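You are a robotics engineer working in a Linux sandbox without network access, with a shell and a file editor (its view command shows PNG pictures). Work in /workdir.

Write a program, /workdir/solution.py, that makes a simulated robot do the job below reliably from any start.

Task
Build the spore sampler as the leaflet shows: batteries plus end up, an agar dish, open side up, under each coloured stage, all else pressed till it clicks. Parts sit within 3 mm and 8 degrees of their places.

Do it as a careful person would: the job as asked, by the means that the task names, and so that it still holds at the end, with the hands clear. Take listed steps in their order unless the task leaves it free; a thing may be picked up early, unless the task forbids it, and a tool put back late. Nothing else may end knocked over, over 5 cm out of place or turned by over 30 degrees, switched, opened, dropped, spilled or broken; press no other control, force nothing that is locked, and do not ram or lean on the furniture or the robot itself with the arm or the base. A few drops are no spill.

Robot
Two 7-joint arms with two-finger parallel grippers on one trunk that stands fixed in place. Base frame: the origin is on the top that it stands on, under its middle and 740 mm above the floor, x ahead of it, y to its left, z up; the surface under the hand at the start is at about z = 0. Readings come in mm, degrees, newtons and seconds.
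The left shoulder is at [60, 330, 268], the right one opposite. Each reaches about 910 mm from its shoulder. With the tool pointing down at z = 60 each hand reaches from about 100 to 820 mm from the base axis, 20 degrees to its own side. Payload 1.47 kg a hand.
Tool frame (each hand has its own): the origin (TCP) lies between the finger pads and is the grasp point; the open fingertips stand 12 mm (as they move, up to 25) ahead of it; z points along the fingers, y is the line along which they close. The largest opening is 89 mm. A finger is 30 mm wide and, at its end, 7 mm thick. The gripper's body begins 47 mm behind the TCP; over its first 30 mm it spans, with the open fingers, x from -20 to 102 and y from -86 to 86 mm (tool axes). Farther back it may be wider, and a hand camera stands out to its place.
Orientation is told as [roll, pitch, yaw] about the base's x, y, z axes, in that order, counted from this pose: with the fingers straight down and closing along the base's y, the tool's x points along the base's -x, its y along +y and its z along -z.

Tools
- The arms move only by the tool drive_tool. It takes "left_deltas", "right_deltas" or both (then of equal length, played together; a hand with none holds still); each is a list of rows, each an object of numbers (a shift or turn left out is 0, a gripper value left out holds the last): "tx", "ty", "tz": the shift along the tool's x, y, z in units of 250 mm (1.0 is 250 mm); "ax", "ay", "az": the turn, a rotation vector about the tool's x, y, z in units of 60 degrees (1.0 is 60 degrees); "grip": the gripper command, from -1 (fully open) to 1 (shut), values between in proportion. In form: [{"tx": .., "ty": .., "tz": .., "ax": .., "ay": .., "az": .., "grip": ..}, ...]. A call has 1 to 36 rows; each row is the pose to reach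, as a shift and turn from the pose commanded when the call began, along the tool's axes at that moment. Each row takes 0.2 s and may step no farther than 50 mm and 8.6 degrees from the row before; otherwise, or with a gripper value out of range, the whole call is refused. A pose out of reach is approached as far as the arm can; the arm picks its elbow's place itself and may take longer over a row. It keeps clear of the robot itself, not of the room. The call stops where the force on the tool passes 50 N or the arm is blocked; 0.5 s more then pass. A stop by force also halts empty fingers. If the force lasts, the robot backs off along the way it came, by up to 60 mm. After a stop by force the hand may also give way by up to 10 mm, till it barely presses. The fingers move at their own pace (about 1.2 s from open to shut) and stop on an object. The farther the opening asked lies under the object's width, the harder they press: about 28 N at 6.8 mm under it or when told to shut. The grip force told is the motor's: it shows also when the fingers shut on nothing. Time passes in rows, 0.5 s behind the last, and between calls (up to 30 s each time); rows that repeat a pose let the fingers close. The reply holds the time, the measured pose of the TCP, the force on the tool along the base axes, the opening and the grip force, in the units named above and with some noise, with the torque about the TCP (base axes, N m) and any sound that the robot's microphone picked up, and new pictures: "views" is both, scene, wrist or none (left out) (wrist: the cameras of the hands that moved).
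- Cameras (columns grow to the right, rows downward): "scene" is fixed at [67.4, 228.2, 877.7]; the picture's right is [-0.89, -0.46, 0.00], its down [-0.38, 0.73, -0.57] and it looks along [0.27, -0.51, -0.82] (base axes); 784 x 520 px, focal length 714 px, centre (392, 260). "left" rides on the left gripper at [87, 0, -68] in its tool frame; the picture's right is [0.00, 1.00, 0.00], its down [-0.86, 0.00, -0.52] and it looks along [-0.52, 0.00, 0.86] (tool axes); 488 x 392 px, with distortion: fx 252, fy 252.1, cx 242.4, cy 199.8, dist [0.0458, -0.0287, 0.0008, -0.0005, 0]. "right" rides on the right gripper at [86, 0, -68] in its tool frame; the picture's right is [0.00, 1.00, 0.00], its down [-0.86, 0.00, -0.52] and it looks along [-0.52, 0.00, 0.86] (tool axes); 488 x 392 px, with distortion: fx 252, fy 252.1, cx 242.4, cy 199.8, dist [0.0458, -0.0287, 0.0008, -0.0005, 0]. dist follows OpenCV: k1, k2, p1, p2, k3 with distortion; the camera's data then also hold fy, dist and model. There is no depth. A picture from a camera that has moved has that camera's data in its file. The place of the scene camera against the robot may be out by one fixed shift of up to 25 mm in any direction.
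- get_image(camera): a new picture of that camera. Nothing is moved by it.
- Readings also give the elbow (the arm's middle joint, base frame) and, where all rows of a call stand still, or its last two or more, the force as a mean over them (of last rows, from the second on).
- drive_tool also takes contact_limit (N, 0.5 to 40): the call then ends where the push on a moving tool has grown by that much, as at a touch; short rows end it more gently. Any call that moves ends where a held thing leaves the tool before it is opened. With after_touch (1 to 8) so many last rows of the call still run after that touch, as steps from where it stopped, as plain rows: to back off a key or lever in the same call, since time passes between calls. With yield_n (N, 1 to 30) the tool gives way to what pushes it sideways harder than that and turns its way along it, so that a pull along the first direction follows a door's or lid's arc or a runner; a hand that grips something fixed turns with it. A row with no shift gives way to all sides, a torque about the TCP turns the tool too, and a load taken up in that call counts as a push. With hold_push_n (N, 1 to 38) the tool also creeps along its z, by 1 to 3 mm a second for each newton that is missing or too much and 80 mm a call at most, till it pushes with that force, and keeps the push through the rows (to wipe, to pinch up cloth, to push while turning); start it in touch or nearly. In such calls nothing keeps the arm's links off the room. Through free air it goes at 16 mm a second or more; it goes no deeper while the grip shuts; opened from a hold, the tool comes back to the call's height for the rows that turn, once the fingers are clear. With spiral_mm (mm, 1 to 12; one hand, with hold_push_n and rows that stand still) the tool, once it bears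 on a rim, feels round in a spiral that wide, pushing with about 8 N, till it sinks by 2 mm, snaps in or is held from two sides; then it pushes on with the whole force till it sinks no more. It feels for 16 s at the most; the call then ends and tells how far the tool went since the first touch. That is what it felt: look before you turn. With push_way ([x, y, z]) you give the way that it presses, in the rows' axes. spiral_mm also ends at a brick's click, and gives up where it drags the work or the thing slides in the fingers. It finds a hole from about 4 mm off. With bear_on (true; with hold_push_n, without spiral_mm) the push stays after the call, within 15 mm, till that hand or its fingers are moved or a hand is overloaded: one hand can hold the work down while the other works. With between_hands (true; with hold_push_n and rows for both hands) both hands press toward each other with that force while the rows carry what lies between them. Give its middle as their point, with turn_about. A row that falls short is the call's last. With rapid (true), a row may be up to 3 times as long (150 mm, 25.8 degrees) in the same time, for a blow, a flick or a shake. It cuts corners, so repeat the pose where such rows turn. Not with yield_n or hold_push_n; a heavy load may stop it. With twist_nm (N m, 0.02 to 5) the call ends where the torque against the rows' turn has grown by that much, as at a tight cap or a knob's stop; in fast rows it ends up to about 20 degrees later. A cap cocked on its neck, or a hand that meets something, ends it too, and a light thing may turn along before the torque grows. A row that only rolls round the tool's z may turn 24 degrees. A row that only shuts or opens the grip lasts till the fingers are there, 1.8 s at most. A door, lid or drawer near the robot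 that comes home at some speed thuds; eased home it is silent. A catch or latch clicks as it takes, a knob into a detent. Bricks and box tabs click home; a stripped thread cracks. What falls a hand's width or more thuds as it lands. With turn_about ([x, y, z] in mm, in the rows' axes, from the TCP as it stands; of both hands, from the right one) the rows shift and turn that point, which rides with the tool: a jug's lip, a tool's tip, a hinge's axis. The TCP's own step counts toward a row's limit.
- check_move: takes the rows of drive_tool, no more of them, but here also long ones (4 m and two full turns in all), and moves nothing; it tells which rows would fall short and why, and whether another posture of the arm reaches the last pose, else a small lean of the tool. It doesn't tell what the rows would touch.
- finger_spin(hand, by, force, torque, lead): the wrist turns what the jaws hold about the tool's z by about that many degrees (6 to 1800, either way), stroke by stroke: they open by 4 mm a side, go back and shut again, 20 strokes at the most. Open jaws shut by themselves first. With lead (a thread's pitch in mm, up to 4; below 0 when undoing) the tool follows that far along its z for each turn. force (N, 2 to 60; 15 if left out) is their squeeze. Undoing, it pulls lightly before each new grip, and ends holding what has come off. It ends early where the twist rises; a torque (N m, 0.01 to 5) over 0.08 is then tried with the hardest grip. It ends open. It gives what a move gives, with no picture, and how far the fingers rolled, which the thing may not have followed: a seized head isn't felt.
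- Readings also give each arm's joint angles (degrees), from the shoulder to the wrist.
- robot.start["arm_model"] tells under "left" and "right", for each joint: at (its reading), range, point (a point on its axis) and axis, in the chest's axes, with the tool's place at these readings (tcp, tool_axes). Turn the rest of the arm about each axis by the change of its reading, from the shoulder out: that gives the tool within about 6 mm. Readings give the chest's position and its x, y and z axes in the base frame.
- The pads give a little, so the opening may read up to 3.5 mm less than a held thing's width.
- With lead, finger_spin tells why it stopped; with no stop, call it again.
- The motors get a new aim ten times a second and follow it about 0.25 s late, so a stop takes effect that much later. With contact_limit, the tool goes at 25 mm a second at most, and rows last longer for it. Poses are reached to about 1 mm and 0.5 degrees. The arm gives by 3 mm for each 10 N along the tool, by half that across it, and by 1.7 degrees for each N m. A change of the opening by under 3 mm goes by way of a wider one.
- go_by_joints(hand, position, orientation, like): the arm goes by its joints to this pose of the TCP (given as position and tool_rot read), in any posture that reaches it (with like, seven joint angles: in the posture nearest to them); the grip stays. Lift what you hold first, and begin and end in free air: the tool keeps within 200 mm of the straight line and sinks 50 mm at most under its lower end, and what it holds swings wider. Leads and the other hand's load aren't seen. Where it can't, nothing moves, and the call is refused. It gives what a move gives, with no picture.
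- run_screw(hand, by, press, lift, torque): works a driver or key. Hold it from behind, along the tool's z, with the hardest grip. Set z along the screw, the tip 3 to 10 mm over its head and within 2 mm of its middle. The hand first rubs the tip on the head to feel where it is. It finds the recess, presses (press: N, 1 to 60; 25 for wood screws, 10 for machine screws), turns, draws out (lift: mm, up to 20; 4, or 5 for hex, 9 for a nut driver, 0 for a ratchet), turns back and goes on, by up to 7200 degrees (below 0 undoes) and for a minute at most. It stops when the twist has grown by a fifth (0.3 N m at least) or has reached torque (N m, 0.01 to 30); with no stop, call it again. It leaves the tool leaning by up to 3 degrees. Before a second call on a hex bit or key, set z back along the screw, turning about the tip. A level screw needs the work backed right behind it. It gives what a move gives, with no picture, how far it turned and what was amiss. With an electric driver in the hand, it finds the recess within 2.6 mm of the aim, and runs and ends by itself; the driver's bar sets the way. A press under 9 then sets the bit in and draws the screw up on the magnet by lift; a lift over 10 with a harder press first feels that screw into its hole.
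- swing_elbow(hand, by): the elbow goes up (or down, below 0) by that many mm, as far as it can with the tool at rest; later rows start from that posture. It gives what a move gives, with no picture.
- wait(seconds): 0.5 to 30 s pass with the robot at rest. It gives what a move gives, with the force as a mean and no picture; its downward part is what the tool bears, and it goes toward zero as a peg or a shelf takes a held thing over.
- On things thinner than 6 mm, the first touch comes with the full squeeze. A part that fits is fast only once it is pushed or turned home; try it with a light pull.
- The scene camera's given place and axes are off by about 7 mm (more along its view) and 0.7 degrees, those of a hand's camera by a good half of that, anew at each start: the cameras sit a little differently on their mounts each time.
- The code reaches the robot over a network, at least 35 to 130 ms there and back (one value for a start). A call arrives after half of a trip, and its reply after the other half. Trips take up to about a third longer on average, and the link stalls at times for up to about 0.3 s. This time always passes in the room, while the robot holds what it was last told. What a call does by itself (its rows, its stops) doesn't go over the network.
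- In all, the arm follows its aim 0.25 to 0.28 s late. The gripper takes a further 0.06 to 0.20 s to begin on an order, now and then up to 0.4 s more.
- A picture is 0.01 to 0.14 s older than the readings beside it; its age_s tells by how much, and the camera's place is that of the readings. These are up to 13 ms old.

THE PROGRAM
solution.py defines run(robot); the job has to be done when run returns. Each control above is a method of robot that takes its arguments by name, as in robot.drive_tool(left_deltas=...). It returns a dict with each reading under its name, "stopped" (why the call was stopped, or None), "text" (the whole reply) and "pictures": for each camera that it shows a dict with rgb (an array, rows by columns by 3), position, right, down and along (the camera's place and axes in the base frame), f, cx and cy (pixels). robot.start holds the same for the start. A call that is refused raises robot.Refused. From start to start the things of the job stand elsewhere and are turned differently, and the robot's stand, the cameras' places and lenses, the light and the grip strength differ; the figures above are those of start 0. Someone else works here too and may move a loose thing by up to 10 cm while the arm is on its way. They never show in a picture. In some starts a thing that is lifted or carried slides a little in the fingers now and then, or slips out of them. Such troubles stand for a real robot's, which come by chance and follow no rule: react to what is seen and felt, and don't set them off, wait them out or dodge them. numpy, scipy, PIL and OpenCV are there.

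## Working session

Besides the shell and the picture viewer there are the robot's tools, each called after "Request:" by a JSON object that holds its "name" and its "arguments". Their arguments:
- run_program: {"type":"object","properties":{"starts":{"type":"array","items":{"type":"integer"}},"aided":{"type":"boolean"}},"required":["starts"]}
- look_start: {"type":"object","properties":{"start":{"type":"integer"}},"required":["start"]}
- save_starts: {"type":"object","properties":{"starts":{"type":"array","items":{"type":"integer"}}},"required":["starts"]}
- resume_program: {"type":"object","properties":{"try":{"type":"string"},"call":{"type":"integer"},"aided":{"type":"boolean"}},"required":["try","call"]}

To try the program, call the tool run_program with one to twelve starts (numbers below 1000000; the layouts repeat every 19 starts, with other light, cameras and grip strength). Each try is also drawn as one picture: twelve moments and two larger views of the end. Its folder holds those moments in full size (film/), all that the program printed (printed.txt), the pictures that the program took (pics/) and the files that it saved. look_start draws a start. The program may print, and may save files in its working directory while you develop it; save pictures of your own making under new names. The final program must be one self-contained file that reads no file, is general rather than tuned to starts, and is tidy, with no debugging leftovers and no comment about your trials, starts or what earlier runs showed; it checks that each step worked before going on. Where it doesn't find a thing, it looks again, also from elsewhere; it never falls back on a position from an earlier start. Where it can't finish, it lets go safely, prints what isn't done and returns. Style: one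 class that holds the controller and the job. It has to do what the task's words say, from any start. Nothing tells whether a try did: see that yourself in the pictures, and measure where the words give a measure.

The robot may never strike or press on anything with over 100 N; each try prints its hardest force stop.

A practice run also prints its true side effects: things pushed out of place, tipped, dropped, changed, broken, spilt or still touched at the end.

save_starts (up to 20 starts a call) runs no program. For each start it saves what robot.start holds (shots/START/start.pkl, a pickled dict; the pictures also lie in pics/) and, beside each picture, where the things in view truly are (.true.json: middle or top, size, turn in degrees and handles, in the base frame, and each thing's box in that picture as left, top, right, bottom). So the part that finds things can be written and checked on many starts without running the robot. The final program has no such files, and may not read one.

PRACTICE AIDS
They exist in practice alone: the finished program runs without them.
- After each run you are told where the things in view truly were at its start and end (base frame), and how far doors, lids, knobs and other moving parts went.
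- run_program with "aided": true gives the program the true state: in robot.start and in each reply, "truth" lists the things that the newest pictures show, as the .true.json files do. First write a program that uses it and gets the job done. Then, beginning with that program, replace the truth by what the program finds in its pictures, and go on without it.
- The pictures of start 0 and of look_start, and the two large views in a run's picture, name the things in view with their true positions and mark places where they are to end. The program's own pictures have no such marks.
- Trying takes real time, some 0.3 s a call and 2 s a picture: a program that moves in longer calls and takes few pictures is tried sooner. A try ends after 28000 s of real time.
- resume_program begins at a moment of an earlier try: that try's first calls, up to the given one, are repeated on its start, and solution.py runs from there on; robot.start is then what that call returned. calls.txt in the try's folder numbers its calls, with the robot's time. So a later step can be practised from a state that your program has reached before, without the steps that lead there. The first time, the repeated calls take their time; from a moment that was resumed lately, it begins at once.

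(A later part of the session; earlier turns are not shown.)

```bash
cd /workdir && cat src/35_find.py src/40_plan.py
```

```text
    # ------------------------------------------------------------------ finding things
    def screens(self, thing):
        """The blocks of the other things near one, which may hide it."""
        near = [blocks_of(other) for other in [self.base, *self.parts]
                if other and other.tag is not thing.tag and not thing.hand
                and np.linalg.norm((other.place - thing.place)[:2]) < 150]
        return grown(np.vstack(near), -1) if near else None

    def overhead(self, views, colour, level):
        """Maps of one level: the share of the views that show the colour there, and their count."""
        total = 0
        for view in views:
            eye, axes = self.camera(view)
            cells = np.c_[CELL * np.eye(3)[:, :2], np.r_[MAP_CORNER, level] - eye]
            free = self.layer(view, "free")
            both = cv2.warpPerspective(
                np.dstack([self.layer(view, colour) & free, free]), view.lens @ axes.T @ cells,
                MAP_SIZE, flags=cv2.WARP_INVERSE_MAP | cv2.INTER_NEAREST)
            near = cv2.circle(np.zeros(both.shape[:2], np.uint8), cell_of(eye), int(RANGE / CELL), 1, -1)
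            total = total + both * near[..., None]
        shown, count = cv2.split(total.astype(np.float32))
        return shown / (count + 0.3), count

    def votes(self, views, level, distance):
        """A map of one level: how much edge lies at this distance round each spot, facing it."""
        total = np.zeros(MAP_SIZE[::-1], np.float32)
        for view in views:
            eye, axes = self.camera(view)
            rays = self.layer(view, "contours") @ np.linalg.inv(view.lens).T @ axes.T
            here, ahead = rays[..., :2] * (level - eye[2]) / np.minimum(rays[..., 2:], -1e-3)
            near = np.hypot(*here.T) < RANGE
            here, along = here[near] + eye[:2], (ahead - here)[near]
            for side in (-distance, distance):
                at = np.array(cell_of(here + unit(along[:, ::-1]) * (side, -side)))
                inside = ((at >= 0) & (at < np.c_[list(MAP_SIZE)])).all(0)
                np.add.at(total, tuple(at[::-1, inside]), np.hypot(*along[inside].T).clip(0, 2.5))
        return cv2.GaussianBlur(total, None, 0.9)

    def spots(self, views, colour, level, radii):
        """The likeliest places of an outline of these half sizes, with this colour within."""
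        share, seen = self.overhead(views, colour, level)
        votes = {radius: self.votes(views, level, radius) for radius in radii}
        merit = np.sqrt(votes[radii[0]] * votes[radii[1]]) / (seen + 1.5)
        merit -= cv2.GaussianBlur(merit, None, 4)
        merit *= 0.1 + cv2.GaussianBlur(share, None, 0.5 * min(radii) / CELL)
        peaks = (merit == cv2.dilate(merit, np.ones((9, 9)))) & (merit > 0)
        return MAP_SPOTS[peaks][np.argsort(-merit[peaks])[:200]]

    @staticmethod
    def clear_of(spots, level, blocks):
        return spots[gaps(np.c_[spots, np.full(len(spots), level)], blocks) > 3]

    def best_views(self, views, point, count):
        """The nearest views that show the point."""
        seen = [(self.project(view, point), view) for view in views]
        seen = [(depth * (1 + (np.linalg.norm(pixel - view.lens[:2, 2]) / 260) ** 4), i)
                for i, ((pixel, depth), view) in enumerate(seen)
                if depth > 50 and self.pick(self.layer(view, "free"), pixel)]
        return [views[i] for _, i in sorted(seen)[:count]]

    def likeness(self, thing, views, shifts=np.zeros((1, 3))):
        """How well the pictures show the thing's edges and colours, for each shift of it."""
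        sums = np.zeros((4, len(shifts)))
        screens = self.screens(thing)
        for view in views:
            points, _, normals = self.edges_seen(view, thing, screens)
            doubled = np.c_[normals[:, 0] ** 2 - normals[:, 1] ** 2, 2 * normals.prod(1)]
            at = self.project(view, points + shifts[:, None])[0]
            usable = self.usable(view, thing, at)
            agreement = (self.pick(self.layer(view, "edges"), at) * doubled).sum(-1)
            sums[:2] += (agreement * usable).sum(1), usable.sum(1)
            for colour, points in thing.shape.paint.items():
                points = points[self.in_sight(view, thing, points, 0.15, screens)]
                at = self.project(view, thing.place + points @ thing.axes.T + shifts[:, None])[0]
                usable = self.usable(view, thing, at)
                sums[2:] += (self.pick(self.layer(view, colour), at) * usable).sum(1), usable.sum(1)
        likeness = sums[0] / (sums[1] + 10) * (sums[2] + 2) / (sums[3] + 4)
        return likeness, likeness * np.sqrt(sums[1])

    @staticmethod
    def stances(shape):
        """The ways that a thing may be turned where it rests: upright, upside down, lying, leaning."""
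        def ways(lean, step, axis=(0, 1, 0), end=360):
            return list(turn(UP, np.arange(0, end, step)) @ turn(axis, lean))

        if shape is BASE:
            return [ways(0, 4)]
        if not shape.radius:
            return [ways(0, 9, end=180) + ways(14, 12) + ways(10, 12, (1, 0, 0)), ways(180, 9, end=180),
                    ways(90, 9, end=180) + ways(90, 9, (1, 0, 0), 180)]
        return [ways(0, 360) + ways(18, 60), ways(180, 360) + ways(160, 60),
                ways(shape.lies_at, 15),
                ways(38, 30) + ways(62, 24) + ways(228 - shape.lies_at, 30)]

    def search(self, shape, spot, views, floor, thorough=False):
        """The best account of the pictures by a thing of this shape near the spot."""
        views = self.best_views(views, np.r_[spot[:2], floor + shape.height / 2], 1 if shape is BASE else 4)
        shifts = patch(*[np.arange(-12, 13, 3)] * 2, 0)
        slack = [9, 9, 15, 0, 0, 5] if shape is BASE else [4, 4, 3, 8, 8, 8]
        best = None
        for rank, stances in enumerate(self.stances(shape) if views else ()):
            if rank > 1 and (not thorough or best.likeness > SURE + 0.1 and best.match > 0.6):
                break
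            guesses = []
            for axes in stances:
                place = spot[:2] - axes[:2, 2] * shape.height / 2
                guess = thing_at(shape, np.r_[place, floor - (shape.hull @ axes[2]).min()], axes)
                evidence = self.likeness(guess, views[:3], shifts)[1]
                guess.place += shifts[evidence.argmax()]
                guesses.append((evidence.max(), guess))
            for _, guess in sorted(guesses, key=lambda pair: -pair[0])[:3]:
                found = self.judged(self.fit(guess, views, slack, (5, 3, 2, 1.5)), views)
                best = found if not best or found.merit > best.merit else best
        return self.open_side(best, views, slack) if best and shape.mouth else best

    def open_side(self, box, views, slack):
        """The box as it was found or turned over: the seam round its closed side helps to tell."""
        seamed = changed(box, shape=changed(box.shape, edges=np.vstack([box.shape.edges, COVER_SEAM])))
        twins = [self.judged(self.fit(displaced(seamed, 0, twist), views, slack, (3, 2, 1.5)), views)
                 for twist in turn(box.axes[:, 1], np.array([0, 180]))]
        return changed(max(twins, key=lambda twin: twin.merit), shape=box.shape)

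    def judged(self, thing, views):
        """A fitted thing, with its likeness and its merit against other accounts of the same pictures."""
        thing.likeness, thing.evidence = (score[0] for score in self.likeness(thing, views))
        thing.clarity = thing.likeness * thing.match
        weight = sum(self.shown(thing, view) for view in views)
        thing.merit = max(thing.likeness, 0) * max(thing.match - 0.3, 0.02) * weight
        return thing

    def ground(self, point):
        """The height of what a loose thing at this point would rest on."""
        under = [blocks_of(thing)[0] for thing in (self.board, self.base) if thing]
        return max([row[6] for row in under if gaps(np.r_[point[:2], row[6]], row[None]) <= 0.01] + [0])

    def taken(self, shape):
        """Where a missing part of this shape can't be."""
        known = [part for part in self.parts if not part.seated or part.shape is shape]
        return np.vstack([self.fixtures, *map(blocks_of, known)])

    def find_base(self, views):
        """The base, sought by its steel ring."""
        colour, level, *radii = BASE.sign
        for spot in self.clear_of(self.spots(views, colour, level + 7, radii), 5, self.fixtures)[:12]:
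            base = self.search(BASE, spot, views, 0)
            if base and base.likeness > 0.5:
                return base
        return None

    def find_fixtures(self, views):
        """Map the board with its block, the leaflet behind it and the cloths."""
        wood = self.overhead(views, "wood", 9)[0]
        inner, outer = (cv2.blur(wood, (int(340 / CELL) + k, int(634 / CELL) + k)) for k in (0, 10))
        at = np.unravel_index((inner - 0.9 * outer).argmax(), wood.shape)
        self.board = self.fit(thing_at(BOARD, np.r_[MAP_SPOTS[at], 0], np.eye(3)), views,
                              [20, 20, 0, 0, 0, 3], (12, 8, 4, 2))
        place, axes = self.board.place, self.board.axes
        leaflet = thing_at(LEAFLET, place + axes @ (173.5, 0, 8), axes @ turn((0, 1, 0), 30.6))
        shifts = patch(np.arange(-6, 19, 3), np.arange(-150, 151, 3), 0)
        leaflet.place += shifts[self.likeness(leaflet, views, shifts)[1].argmax()]
        leaflet = self.fit(leaflet, views, [5, 5, 0, 0, 0, 3], (8, 5, 3, 2))
        yaw = np.degrees(np.arctan2(-leaflet.axes[0, 1], leaflet.axes[1, 1]))
        x, y, _ = leaflet.place + turn(UP, yaw) @ (-3, 0, 0)
        self.fixtures = np.vstack([
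            *[block(*row) for row in STAND], block(x + 90, y, 90, 210, 2, 0, 268, yaw, 0.59),
            block(*(place + axes @ (-98, -10, 0))[:2], 19, 19, 0, 0, 26)])
        cloth = cv2.blur(self.overhead(views, "dyed", 25)[0], (5, 5)) > 0.45
        depth = cv2.distanceTransform(cloth.astype(np.uint8), cv2.DIST_L2, 3) * CELL
        cores = (depth > 42) & (gaps(np.dstack([MAP_SPOTS, depth * 0 + 25]), self.fixtures) > 0)
        cores[np.arange(len(cores)) % 5 > 0] = cores[:, np.arange(cores.shape[1]) % 5 > 0] = False
        self.cloths = np.vstack([self.fixtures[:0], *[
            block(*spot, 0, 0, r - 4, 0, 55) for spot, r in zip(MAP_SPOTS[cores], depth[cores])]])

    def missing(self):
        """How many parts of each kind are at no known place."""
        known = self.parts + [part for part in self.held.values() if part]
        return COUNTS - Counter(kind for kind in SHAPES for part in known if part.shape is SHAPES[kind])

    def leads(self, kind, views, effort):
        """Spots where a missing part of this kind may be, each with the height that it would rest at."""
        shape, count = SHAPES[kind], self.missing()[kind] + effort
        colour, level, *radii = shape.sign
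        lying = next(iter(shape.paint)), shape.radius or radii[0], (shape.radius or radii[1], shape.height / 2)
        taken, deck = self.taken(shape), self.base.place[2] + BASE.height
        leads = []
        for colour, level, radii in [(colour, level, radii), lying][:effort]:
            spots = self.spots(views, colour, level + 4.5, radii)
            spots = self.clear_of(spots, 10, np.vstack([taken, blocks_of(self.base)]))
            leads += [(spot, self.ground(spot)) for spot in spots[:count]]
            if self.seat is not None:
                spots = self.clear_of(self.spots(views, colour, deck + level, radii), deck + 5, taken)
                leads += [(spot, deck) for spot in spots[:count] if self.ground(spot) > deck - 1]
        return leads + ([] if self.seat is None else [(self.seat, self.seat[2])])

    def find_parts(self, views):
        """Add the missing parts, as far as the pictures show them."""
        for effort in (1, 3) if views else ():
            for kind, wanted in self.missing().items():
                shape, found = SHAPES[kind], []
                for spot, floor in self.leads(kind, views, effort):
                    if sum(part.likeness > SURE + 0.1 * (effort > 1) for part in found) < wanted:
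                        part = self.search(shape, spot, views, floor, effort > 1)
                        if part and lowest(part) > floor - 4 - BOARD.height * (floor == BOARD.height):
                            found.append(part)
                self.admit(kind, found, effort > 1)

    def admit(self, kind, found, lenient):
        """Take the clearest of these finds for real; of those at one place, only one."""
        taken = self.taken(SHAPES[kind])
        for part in sorted(found, key=lambda part: -part.clarity):
            score = min(part.likeness, part.match)
            likely = score > 0.3 if lenient else score > SURE and tilt(part) < 25
            refuted = part.clarity < part.shape.least_clarity + 0.07 and among(part, self.phantoms)
            if likely and gaps(middle(part), taken) > 3:
                taken = np.vstack([taken, blocks_of(part)])
                if kind in self.missing() and not refuted:
                    self.parts.append(self.settled(part))

    def settled(self, part):
        """The part, set level on the ground if it is nearly so."""
        ground, rims = self.ground(part.place), part.place + part.shape.hull @ part.axes.T
        astride = len({self.ground(point) for point in rims[::max(1, len(rims) // 30)]}) > 1
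        if tilt(part) < (4 if astride else 12) and abs(part.place[2] - ground) < 5:
            return changed(part, place=np.r_[middle(part)[:2], ground], axes=turn(UP, heading(part.axes[:, 0])))
        if part.shape.radius:
            return changed(part, axes=turn(UP, heading(part.axes[:, 2])) @ turn((0, 1, 0), tilt(part)))
        return part

    def forget(self, part):
        self.parts = [other for other in self.parts if other.tag is not part.tag]

    def remember(self, part):
        self.forget(part)
        self.parts.append(part)

    # ------------------------------------------------------------------ planning
    def in_room(self, hand):
        """The part in a hand, as it lies in the room."""
        return from_axes(self.held[hand], *self.pose(hand))

    def body(self, hand, q, openings, load=None):
        """Balls that enclose the hand, its load, the wrist and the forearm, for rows of joint angles."""
        points, _, axes = self.forward(hand, q)
        balls = np.vstack([hand_balls(opening) for opening in openings])
        if load:
            hull = load.place + load.shape.hull[::max(1, len(load.shape.hull) // 40)] @ load.axes.T
            balls = np.vstack([balls, np.c_[hull, np.zeros(len(hull))]])
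        arm = [np.linspace(points[:, 3], points[:, 5], 6, axis=1), points[:, 6:7]]
        centres = points[:, 7:] + balls[:, :3] @ axes.transpose(0, 2, 1)
        return np.hstack([centres, *arm]), np.r_[balls[:, 3], [50] * 7]

    def arm_blocks(self, hand, q):
        """The room that the robot keeps free round its columns, and round this arm at these angles."""
        points, joints, _ = self.forward(hand, q)
        shoulder, elbow, inward = points[0, 0], points[0, 2], -SIDE[hand] * joints[0, 1]
        upper = np.linspace(shoulder, elbow, 4)[1:] + 75 * inward
        return np.vstack([
            *[block(*arm.shoulder[:2], 0, 0, 72, 0, 320) for arm in self.arms.values()],
            *[block(arm.shoulder[0] + 10, arm.shoulder[1], 0, 0, 75, 0, 80) for arm in self.arms.values()],
            block(*(shoulder + 57 * inward)[:2], 21, 0, 55, 180, 346, heading(inward)),
            *[block(x, y, 0, 0, 62, z - 62, z + 62)
              for x, y, z in np.vstack([upper, self.body(hand, q, [0])[0][0, -11:]])]])

    def surroundings(self, without=None):
        """All that a hand must keep off; loose parts with a margin."""
        things = [thing for thing in [self.base, *self.parts]
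                  if thing and not (without and thing.tag is without.tag)]
        return np.vstack([self.fixtures, *[
            grown(blocks_of(thing), 0 if thing.seated or thing is self.base else 2) for thing in things]])

    @staticmethod
    def room_for(centres, radii, blocks):
        """The gap between each ball and the nearest block, up to 40."""
        flat = centres.reshape(-1, 3)
        low, high = flat.min(0), flat.max(0)
        size = np.hypot(blocks[:, 2], blocks[:, 3]) + blocks[:, 4] + blocks[:, 8] * blocks[:, 6] + 95
        near = (np.abs(blocks[:, :2] - (low + high)[:2] / 2) < (high - low)[:2] / 2 + size[:, None]).all(1)
        return np.minimum(gaps(centres, blocks[near]) - radii, 40)

    def ways(self, hand, hold, target, openings, least=0.5):
        """The tool poses at which a part held so lies as the target does, the best first."""
        turns = np.arange(0, 360, (15 if tilt(target) < 3 else 7.5) if target.shape.radius else 180)
        axes = target.axes @ turn(UP, turns) @ hold.axes.T
        positions = target.place - axes @ hold.place
        balls = np.vstack([hand_balls(opening) for opening in openings])
        centres, radii = positions[:, None] + balls[:, :3] @ axes.transpose(0, 2, 1), balls[:, 3]
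        floor = np.minimum(gaps(centres, blocks_of(self.board)), centres[..., 2]) - radii
        good = (axes[:, 2, 2] < 0) & (floor.min(1) > least)
        if not good.any():
            return []
        positions, axes, centres, floor = positions[good], axes[good], centres[good], floor[good].min(1)
        blocks = self.surroundings(target)
        room = self.room_for(centres, radii, blocks) - 3 * (radii > 10)
        cost = ((4 / (np.maximum(room, 0) + 2) ** 2).sum(1) + angle(axes[:, :, 2], -UP) / 10 + 2 * (floor < 1.2)
                + np.maximum(6 - self.room_for(centres, radii, self.cloths).min(1), 0) / 2)
        good = room.min(1) > least
        if not good.any():
            return []
        positions, axes, cost = positions[good], axes[good], cost[good]
        q, limits = self.inverse(hand, np.vstack([positions, positions + HOVER * UP]), np.vstack([axes, axes]))
        centres, radii = self.body(hand, q, openings[-1:])
        arm = np.minimum(self.room_for(centres, radii, self.parked[OTHER[hand]]).min(1),
                         self.room_for(centres[:, -7:], radii[-7:], blocks).min(1) - 8)
        limits, arm = limits.reshape(2, -1).min(0), arm.reshape(2, -1).min(0)
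        cost += (np.maximum(25 - limits, 0) / 5 + np.maximum(12 - arm, 0) ** 2 / 25
                 + np.abs(q[:len(axes), 6] - self.joints(hand)[6]) / 200)
        for other, position, frame in self.failures:
            alike = (other == hand) & (np.linalg.norm(positions - position, axis=1) < 15)
            cost += alike * (angle(axes[:, :, 2], frame[:, 2]) < 12) * 3
            limits[alike & (np.linalg.norm(turn_between(axes, frame), axis=1) < 25)] = 0
        return [Record(cost=cost[i], position=positions[i], axes=axes[i])
                for i in np.argsort(cost) if limits[i] > 1 and arm[i] > -3]

    @staticmethod
    def holds(part, leans):
        """The ways to have a part between the fingers, in the tool's axes."""
        shape, lying = part.shape, abs(tilt(part) - 90) < 45
        leans = sorted({(sign * lean, aside) for lean, aside in leans for sign in (1, -1)})
        for (rank, (width, low, high)), (lean, aside) in product(enumerate(shape.grips), leans):
            tool = tool_axes(0 if rank else 90, lean)
            sine, cosine = np.abs(tool[2, ::2])
            depth = 4 * sine ** 4
            start = low + (15 - aside) * sine + depth * cosine
            touch = np.array([-aside * np.sign(tool[2, 0]), 0, fingertip(width) - depth])
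            for level in np.arange(start, high - 3.99, 2.5)[:2 if 3 < tilt(part) < 45 else 1]:
                cost = 4 * rank + abs(lean) / 10 + max(0, 8 + level - high) + level - start - min(aside, 0) / 2
                hold = changed(part, place=touch - tool.T @ (level * UP), axes=tool.T, width=width, cost=cost)
                yield hold
                if tilt(part) > 100 and width > 1.9 * shape.radius:
                    axes = tool.T @ turn((1, 0, 0), 180)
                    yield changed(hold, place=touch - axes @ ((high - level) * UP), axes=axes)
        if lying and shape.height > 3 * shape.radius > 0:
            for aside, depth, axes in product((0, -9, 9), (5, 1, -2), turn((1, 0, 0), np.array([-90, 90]))):
                place = (aside, 0, fingertip(shape.height) - depth) - axes[:, 2] * shape.height / 2
                yield changed(part, place=place, axes=axes, width=shape.height, cost=17 + abs(aside) / 5 - depth)

    def grips(self, part, leans=LEANS, least=0.5):
        """The ways that either hand can take the part where it lies, the best first."""
        grips = []
        for hold, hand in product(self.holds(part, leans), HANDS):
            for spare in (24,) if part.seated else (12, 7):
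                opening = min(hold.width + spare, FULL_OPENING)
                ways = self.ways(hand, hold, part, (opening,) if part.seated else (hold.width, opening), least)
                if ways:
                    cost = hold.cost + ways[0].cost + 2 * (hand != self.active) + 3 * (spare < 12)
                    grips.append(Record(cost=cost, hand=hand, hold=hold, opening=opening, way=ways[0]))
                    break
        return sorted(grips, key=lambda grip: grip.cost)

    def plan_move(self, grips, targets):
        """The best of these grips with which the part can be put at one of the targets."""
        best = None
        for grip in grips:
            width = grip.hold.width
            for target in targets if not best or grip.cost < best.cost else ():
                puts = self.ways(grip.hand, grip.hold, target, (width, width + RELEASE))
                if puts and (not best or grip.cost + puts[0].cost < best.cost):
                    best = changed(grip, cost=grip.cost + puts[0].cost, target=target)
                if puts:
                    break
        return best

    def is_free(self, hand, position, axes, opening):
        """Whether the arm can stand at this pose, well clear of everything."""
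        q, limits = self.inverse(hand, position, axes)
        centres, radii = self.body(hand, q, [self.opening(hand), opening], self.held[hand])
        blocks = np.vstack([self.surroundings(), self.parked[OTHER[hand]]])
        return (limits[0] > 2 and (centres[..., 2] - radii).min() > CRUISE - 8
                and self.room_for(centres, radii, blocks).min() > 20)

    def path_is_clear(self, hand, stops):
        """Whether the arm keeps clear while its joints go straight through these stops."""
        legs = [np.linspace(a, b, 2 + int((np.abs(b - a) / (2, 2, 3, 3, 6, 6, 12)).max()))
                for a, b in zip(stops, stops[1:])]
        centres, radii = self.body(hand, np.vstack([self.joints(hand), *legs]), [self.opening(hand)], self.held[hand])
        apart = self.room_for(centres, radii, self.arm_blocks(OTHER[hand], self.joints(OTHER[hand])[None]))
        room = np.min([self.room_for(centres, radii, self.surroundings()), centres[..., 2] - radii - CRUISE + 15,
                       apart + max(10, 8 - apart[0].min())], axis=(0, 2))[1:]
        return room.min() >= min(15, min(room[0], room[-1]) - 1) and room.min() > 5

    def exits_from(self, hand, pose, level):
        """Lists of stops that lead from a pose up to a level: straight up, toward the shoulder, or ahead."""
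        point, axes = pose
        high = np.r_[point[:2], max(point[2], level)]
        low, out = np.minimum(high, point + 30 * UP), (point - self.arms[hand].shoulder) * (1, 1, 0)
        return [[(stop, axes) for stop in stops]
                for stops in ([high], [low, high - out + 400 * unit(out)], [low, high + (120, 0, 0)])]

    def travel(self, hand, position, axes, opening=None):
        """Bring the tool to a pose in free air: up, across and down. Tells whether it got there.

        An opening is set before the way down, where nothing is between or beside the fingers.
        """
        tries = 0
        for (leave, arrive), level in product(sorted(product(range(3), repeat=2), key=max), range(100, 440, 40)):
            start = self.aim[hand]
            stops = (self.exits_from(hand, start, level)[leave]
                     + self.exits_from(hand, (position, axes), level)[arrive][::-1])
            q, limits = self.inverse(hand, *zip(*stops))
            lift = stops[0][0][2] > start[0][2]
            if not lift:
                q[0], limits[0] = self.joints(hand), 9
            if tries > 2 * max(leave, arrive) or limits.min() < 0 or not self.path_is_clear(hand, q):
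                continue
            stopped = (lift and self.drive(hand, stops[0][0])
                       or any(self.go(hand, *stop, angles) for stop, angles in zip(stops[1:], q[1:])))
            if not stopped and opening:
                self.set_opening(hand, opening)
            if not stopped and stops[-1][0][2] > position[2]:
                stopped = self.drive(hand, position)
            if not stopped or self.held[hand] and not self.in_fingers(hand):
                return not stopped
            tries += 1
        return False
```

```bash
cd /workdir && cat src/50_look.py
```

```text
    # ------------------------------------------------------------------ looking round
    def park(self, hand):
        return self.travel(hand, *park_pose(hand))

    def use(self, hand):
        """Make way for this hand: the other one goes to its own side."""
        if self.active != hand:
            self.park(OTHER[hand])
            self.active = hand

    def look(self, hand, point, stands):
        """A list of one picture of the point, from the first stand (yaw, pitch, distance) in reach."""
        opening = self.opening(hand) if self.held[hand] else FULL_OPENING
        for yaw, pitch, distance in stands:
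            axes = tool_axes(yaw, pitch)
            position = point - axes @ (CAMERA_PLACE + distance * CAMERA_AXIS)
            if self.is_free(hand, position, axes, opening) and self.travel(hand, position, axes):
                if self.opening(hand) < opening - 5 and not self.held[hand]:
                    self.set_opening(hand, opening)
                return [self.snap(hand)]
        return []

    def look_round(self, hand, point, distance, count):
        """Pictures of a point from several sides."""
        self.use(hand)
        bearing = heading(point - self.arms[hand].shoulder)
        views = []
        for yaw, pitch in sorted(ROUND[:count], reverse=bool(self.joints(hand)[6] < 0)):
            views += self.look(hand, point, [(bearing + 180 + yaw, pitch + lean, distance + more)
                                             for more in (0, 60, 120) for lean in (0, 20, -15, 35)])
        return views

    def scan(self, hand, offset=0):
        """Pictures of this hand's side of the table, from above."""
        self.use(hand)
        ys = np.arange(500, -101, -200) if hand == "left" else np.arange(-700, -299, 200)
        stands = [(SIDE[hand] * yaw, CAMERA_PITCH, 350) for yaw in (0, -20, 20, 45)]
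        return [view for x, row in ((230, ys), (470, ys[::-1])) for y in row
                for view in self.look(hand, np.array([x - offset / 2, y + offset, 0]), stands)]

    def survey(self):
        """Find the base, calibrate the cameras on it, and map the table."""
        for hand in HANDS:
            self.drive(hand, np.r_[self.pose(hand)[0][:2], 360])
        views = []
        for offset in 0, 100, -60:
            views += self.scan("left", offset) + self.scan("right", offset)
            self.base = self.find_base(views)
            if self.base:
                break
        else:
            return False
        self.find_fixtures(views)
        for hand in HANDS[::-1]:
            views += self.look_round(hand, self.base.place + 46 * UP, 200, 6)
            own = [view for view in views if view.hand == hand]
            self.base = self.fit(self.base, own, [20, 20, 3, 0.1, 0.1, 10],
                                 (14, 10, 8, 6, 4, 3, 2, 1.5, 1.5), calibrate=True)
        for view in views:
            view.layers = {}
        self.find_fixtures(views)
        self.find_parts(views)
        for part in self.parts:
            part.inspected = tilt(part) < 1
        return True

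    def shown(self, thing, view):
        """How many points of a thing's edges the picture should show."""
        return self.usable(view, thing, self.edges_seen(view, thing, self.screens(thing))[1]).sum()

    def in_view(self, part, view, share):
        """Whether the picture should show this share of a part's edges."""
        return self.shown(part, view) > max(30, share * len(self.edges_seen(view, part)[0]))

    def gone(self, part, views):
        """Whether the pictures show the whole place of a part from above, and no such part there."""
        rays = [(view, self.camera(view)[0] - part.place) for view in self.best_views(views, middle(part), 2)]
        views = [view for view, ray in rays
                 if np.linalg.norm(ray) < 420 and angle(ray, UP) < 62 and self.in_view(part, view, 0.85)]
        shifts = patch(*[np.arange(-3, 3.1, 1.5)] * 2, 0)
        return bool(views) and max(self.likeness(part, [view], shifts)[0].max() for view in views) < 0.15

    def take_stock(self, views):
        """Strike off the parts that have left their places, and find the missing ones."""
        self.parts = [part for part in self.parts if part.seated or not self.gone(part, views)]
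        known = len(self.parts)
        self.find_parts(views)
        return self.parts[known:]

    def seek(self, point):
        """Look round a point for the missing parts, and over the whole table if they aren't there."""
        point = np.r_[point[:2], 20]
        near = [hand for hand in HANDS if np.linalg.norm(point - self.arms[hand].shoulder) < 680]
        hand = self.active if self.active in near else HANDS[int(point[1] < 0)]
        views = self.look_round(hand, point, 240, 4)
        if len(views) < 3:
            views += self.look_round(OTHER[hand], point, 240, 4)
        for part in self.take_stock(views):
            part.inspected = np.linalg.norm((middle(part) - point)[:2]) < 80
            if part.inspected and tilt(part) > 1 and part.clarity < part.shape.least_clarity and not self.searches:
                self.forget(part)
                self.phantoms.append(part)
        for offset in 0, 100:
            if self.missing():
                self.take_stock(self.scan(self.active, offset) + self.scan(OTHER[self.active], offset))

    def lose(self, part):
        self.forget(part)
        self.seek(middle(part))

    # ------------------------------------------------------------------ close looks
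    def sight(self, thing, view, slack):
        """The thing where one picture shows it, not far from where it was."""
        return self.judged(self.fit(thing, [view], slack, (7, 5, 3, 2, 1.5)), [view])

    def confirm(self, part, view):
        """The part that the hand is over, unless it or a neighbour has been moved."""
        moved = [other for other in self.parts if not other.seated and other.tag is not part.tag
                 and np.linalg.norm(other.place - part.place) < 200 and not among(other, self.doubted)
                 and self.gone(other, [view])]
        self.doubted += moved
        seen = part
        if self.in_view(part, view, 0.35):
            seen = self.sight(part, view, [4, 4, 0, 0, 0, 4])
            if seen.likeness < (0.25 if seen.match < 0.45 else 0.12):
                self.phantoms.append(part)
                moved.append(part)
        if moved:
            for lost in moved:
                self.forget(lost)
            self.seek(middle(moved[-1]))
            return None
        self.remember(seen)
        return seen if np.linalg.norm(seen.place - part.place) < 4 else None

    def sits(self, hand, part):
        """Whether the part is seen on its seat, from where the hand is or else from all round."""
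        for again in False, True:
            views = self.look_round(hand, middle(part), 200, 3) if again else [self.snap(hand)]
            seen = self.judged(self.fit(part, views, [2, 2, 1.5, 3, 3, 3], (6, 4, 3, 2, 1.5)), views)
            if seen.likeness > 0.15 and np.linalg.norm(seen.place - part.place) < 3 and tilt(seen) < 3.8:
                return True
        return False

    def sight_grip(self, hand):
        """Note how the part appears in the fingers before it is lifted.

        The part is set right across the line of sight only: along it, a picture tells less than is known.
        """
        view, part = self.snap(hand), self.in_room(hand)
        seen = self.fit(part, [view], GRIP_SLACK, (4, 3, 2, 1.5), view.tool[1])
        ray, off = unit(middle(part) - self.camera(view)[0]), middle(seen) - middle(part)
        self.held[hand].place += ((off - ray * (off @ ray)) @ view.tool[1]) * (1, 0, 1)
        self.held[hand].appears = self.appearance(seen, view)

    def appearance(self, part, view):
        """A held part in the tool's axes, with those edges of it in the picture that a slide would shift."""
        _, pixels, normals = self.edges_seen(view, part)
        offsets, weights = self.edge_offsets(view, pixels, normals, 1.5)
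        weights = weights * self.usable(view, part, pixels) * (np.abs(offsets) < 1.2) * normals[:, 1] ** 2
        return changed(in_axes(part, *view.tool), marks=(pixels + offsets[:, None] * normals, normals, weights))

    def sight_held(self, hand, view):
        """Follow the part if it has slid or turned in the fingers since the last picture."""
        position, axes = view.tool
        part = self.held[hand]
        pixels, normals, weights = part.appears.marks
        offsets, clarity = self.edge_offsets(view, pixels, normals, 1.5)
        if weights[(clarity > 0) & (np.abs(offsets) < 0.6)].sum() > 0.42 * weights.sum():
            return
        before = from_axes(part.appears, position, axes)
        shifts = patch(np.arange(-12, 12.1, 1.2), 0, np.arange(-9, 15.1, 1.2)) @ axes.T
        guesses = []
        for twist in turn(axes[:, 1], np.arange(-25, 26, 5)):
            guess = displaced(before, 0, twist)
            evidence = self.likeness(guess, [view], shifts)[1]
            guesses.append((evidence.max(), displaced(guess, shifts[evidence.argmax()])))
        outcomes = []
        for guess in [before] + [guess for _, guess in sorted(guesses, key=lambda pair: -pair[0])[:5]]:
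            seen = self.judged(self.fit(guess, [view], GRIP_SLACK, (4, 3, 2, 2, 1.5), axes), [view])
            shift, twist = (middle(seen) - middle(before)) @ axes, axes.T @ seen.axes @ part.appears.axes.T
            if np.linalg.norm(shift) > 1.7 or angle(seen.axes[:, 2], before.axes[:, 2]) > 2.5:
                slid = changed(displaced(part, shift, twist), appears=self.appearance(seen, view))
                outcomes.append((seen.evidence * seen.match, slid))
            else:
                outcomes.append((1.25 * seen.evidence * seen.match, part))
        self.held[hand] = max(outcomes, key=lambda pair: pair[0])[1]
        view.held = self.in_room(hand)

    def sight_seat(self, view, target):
        """Measure the base, and the stage under the target. Tells whether the base was there."""
        if self.shown(self.base, view) < 60:
            return True
        base = self.sight(self.base, view, [3, 3, 0.3, 0, 0, 2])
        if base.likeness < 0.35:
            views = self.look_round(view.hand, self.base.place + BASE.height * UP, 300, 3)
            return not self.follow_base(views) and self.travel(view.hand, *view.tool)
        self.move_base(base)
        for stage in self.stack_under(target.place)[-1:]:
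            self.remember(self.sight(stage, view, [0.5, 0.5, 0.2, 0, 0, 0]))
        return True

    def follow_base(self, views):
        """Find the base anew, near where it was. Tells whether it has been moved."""
        shifts = patch(*[np.arange(-120, 121, 3)] * 2, 0)
        guesses = []
        for twist in turn(UP, np.arange(-45, 46, 3)):
            guess = changed(self.base, axes=twist @ self.base.axes)
            evidence = self.likeness(guess, self.best_views(views, guess.place, 2), shifts)[1]
            guesses.append((evidence.max(), changed(guess, place=guess.place + shifts[evidence.argmax()])))
        base = max(guesses, key=lambda pair: pair[0])[1]
        base = self.judged(self.fit(base, views, [4, 4, 2, 0, 0, 3], (7, 5, 3, 2, 1.5)), views)
        moved = np.linalg.norm(base.place - self.base.place) + angle(base.axes[:, 0], self.base.axes[:, 0])
        if base.likeness > 0.35:
            self.move_base(base)
        return base.likeness > 0.35 and moved > 4

    def move_base(self, base):
        """Take the base, and all that is built on it, to be at a new place."""
        twist = base.axes @ self.base.axes.T
        self.parts = [changed(part, place=base.place + twist @ (part.place - self.base.place),
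                              axes=twist @ part.axes) if part.seated else part for part in self.parts]
        self.base = base

    def stack_under(self, place):
        """The stages, and the cone, that sit under a place; the topmost last."""
        return sorted((part for part in self.parts if part.seated and part.shape.tiers
                       and np.linalg.norm((part.place - place)[:2]) < 10), key=lambda part: part.place[2])

    def seat_for(self, part, foot):
        """The part as it is to sit; in the stack, that is on the stage under it."""
        place = self.base.place + self.base.axes @ foot
        for stage in self.stack_under(place)[-1:]:
            place[:2] = stage.place[:2]
        return changed(part, place=place, axes=self.base.axes, seated=True, hand=None)
```

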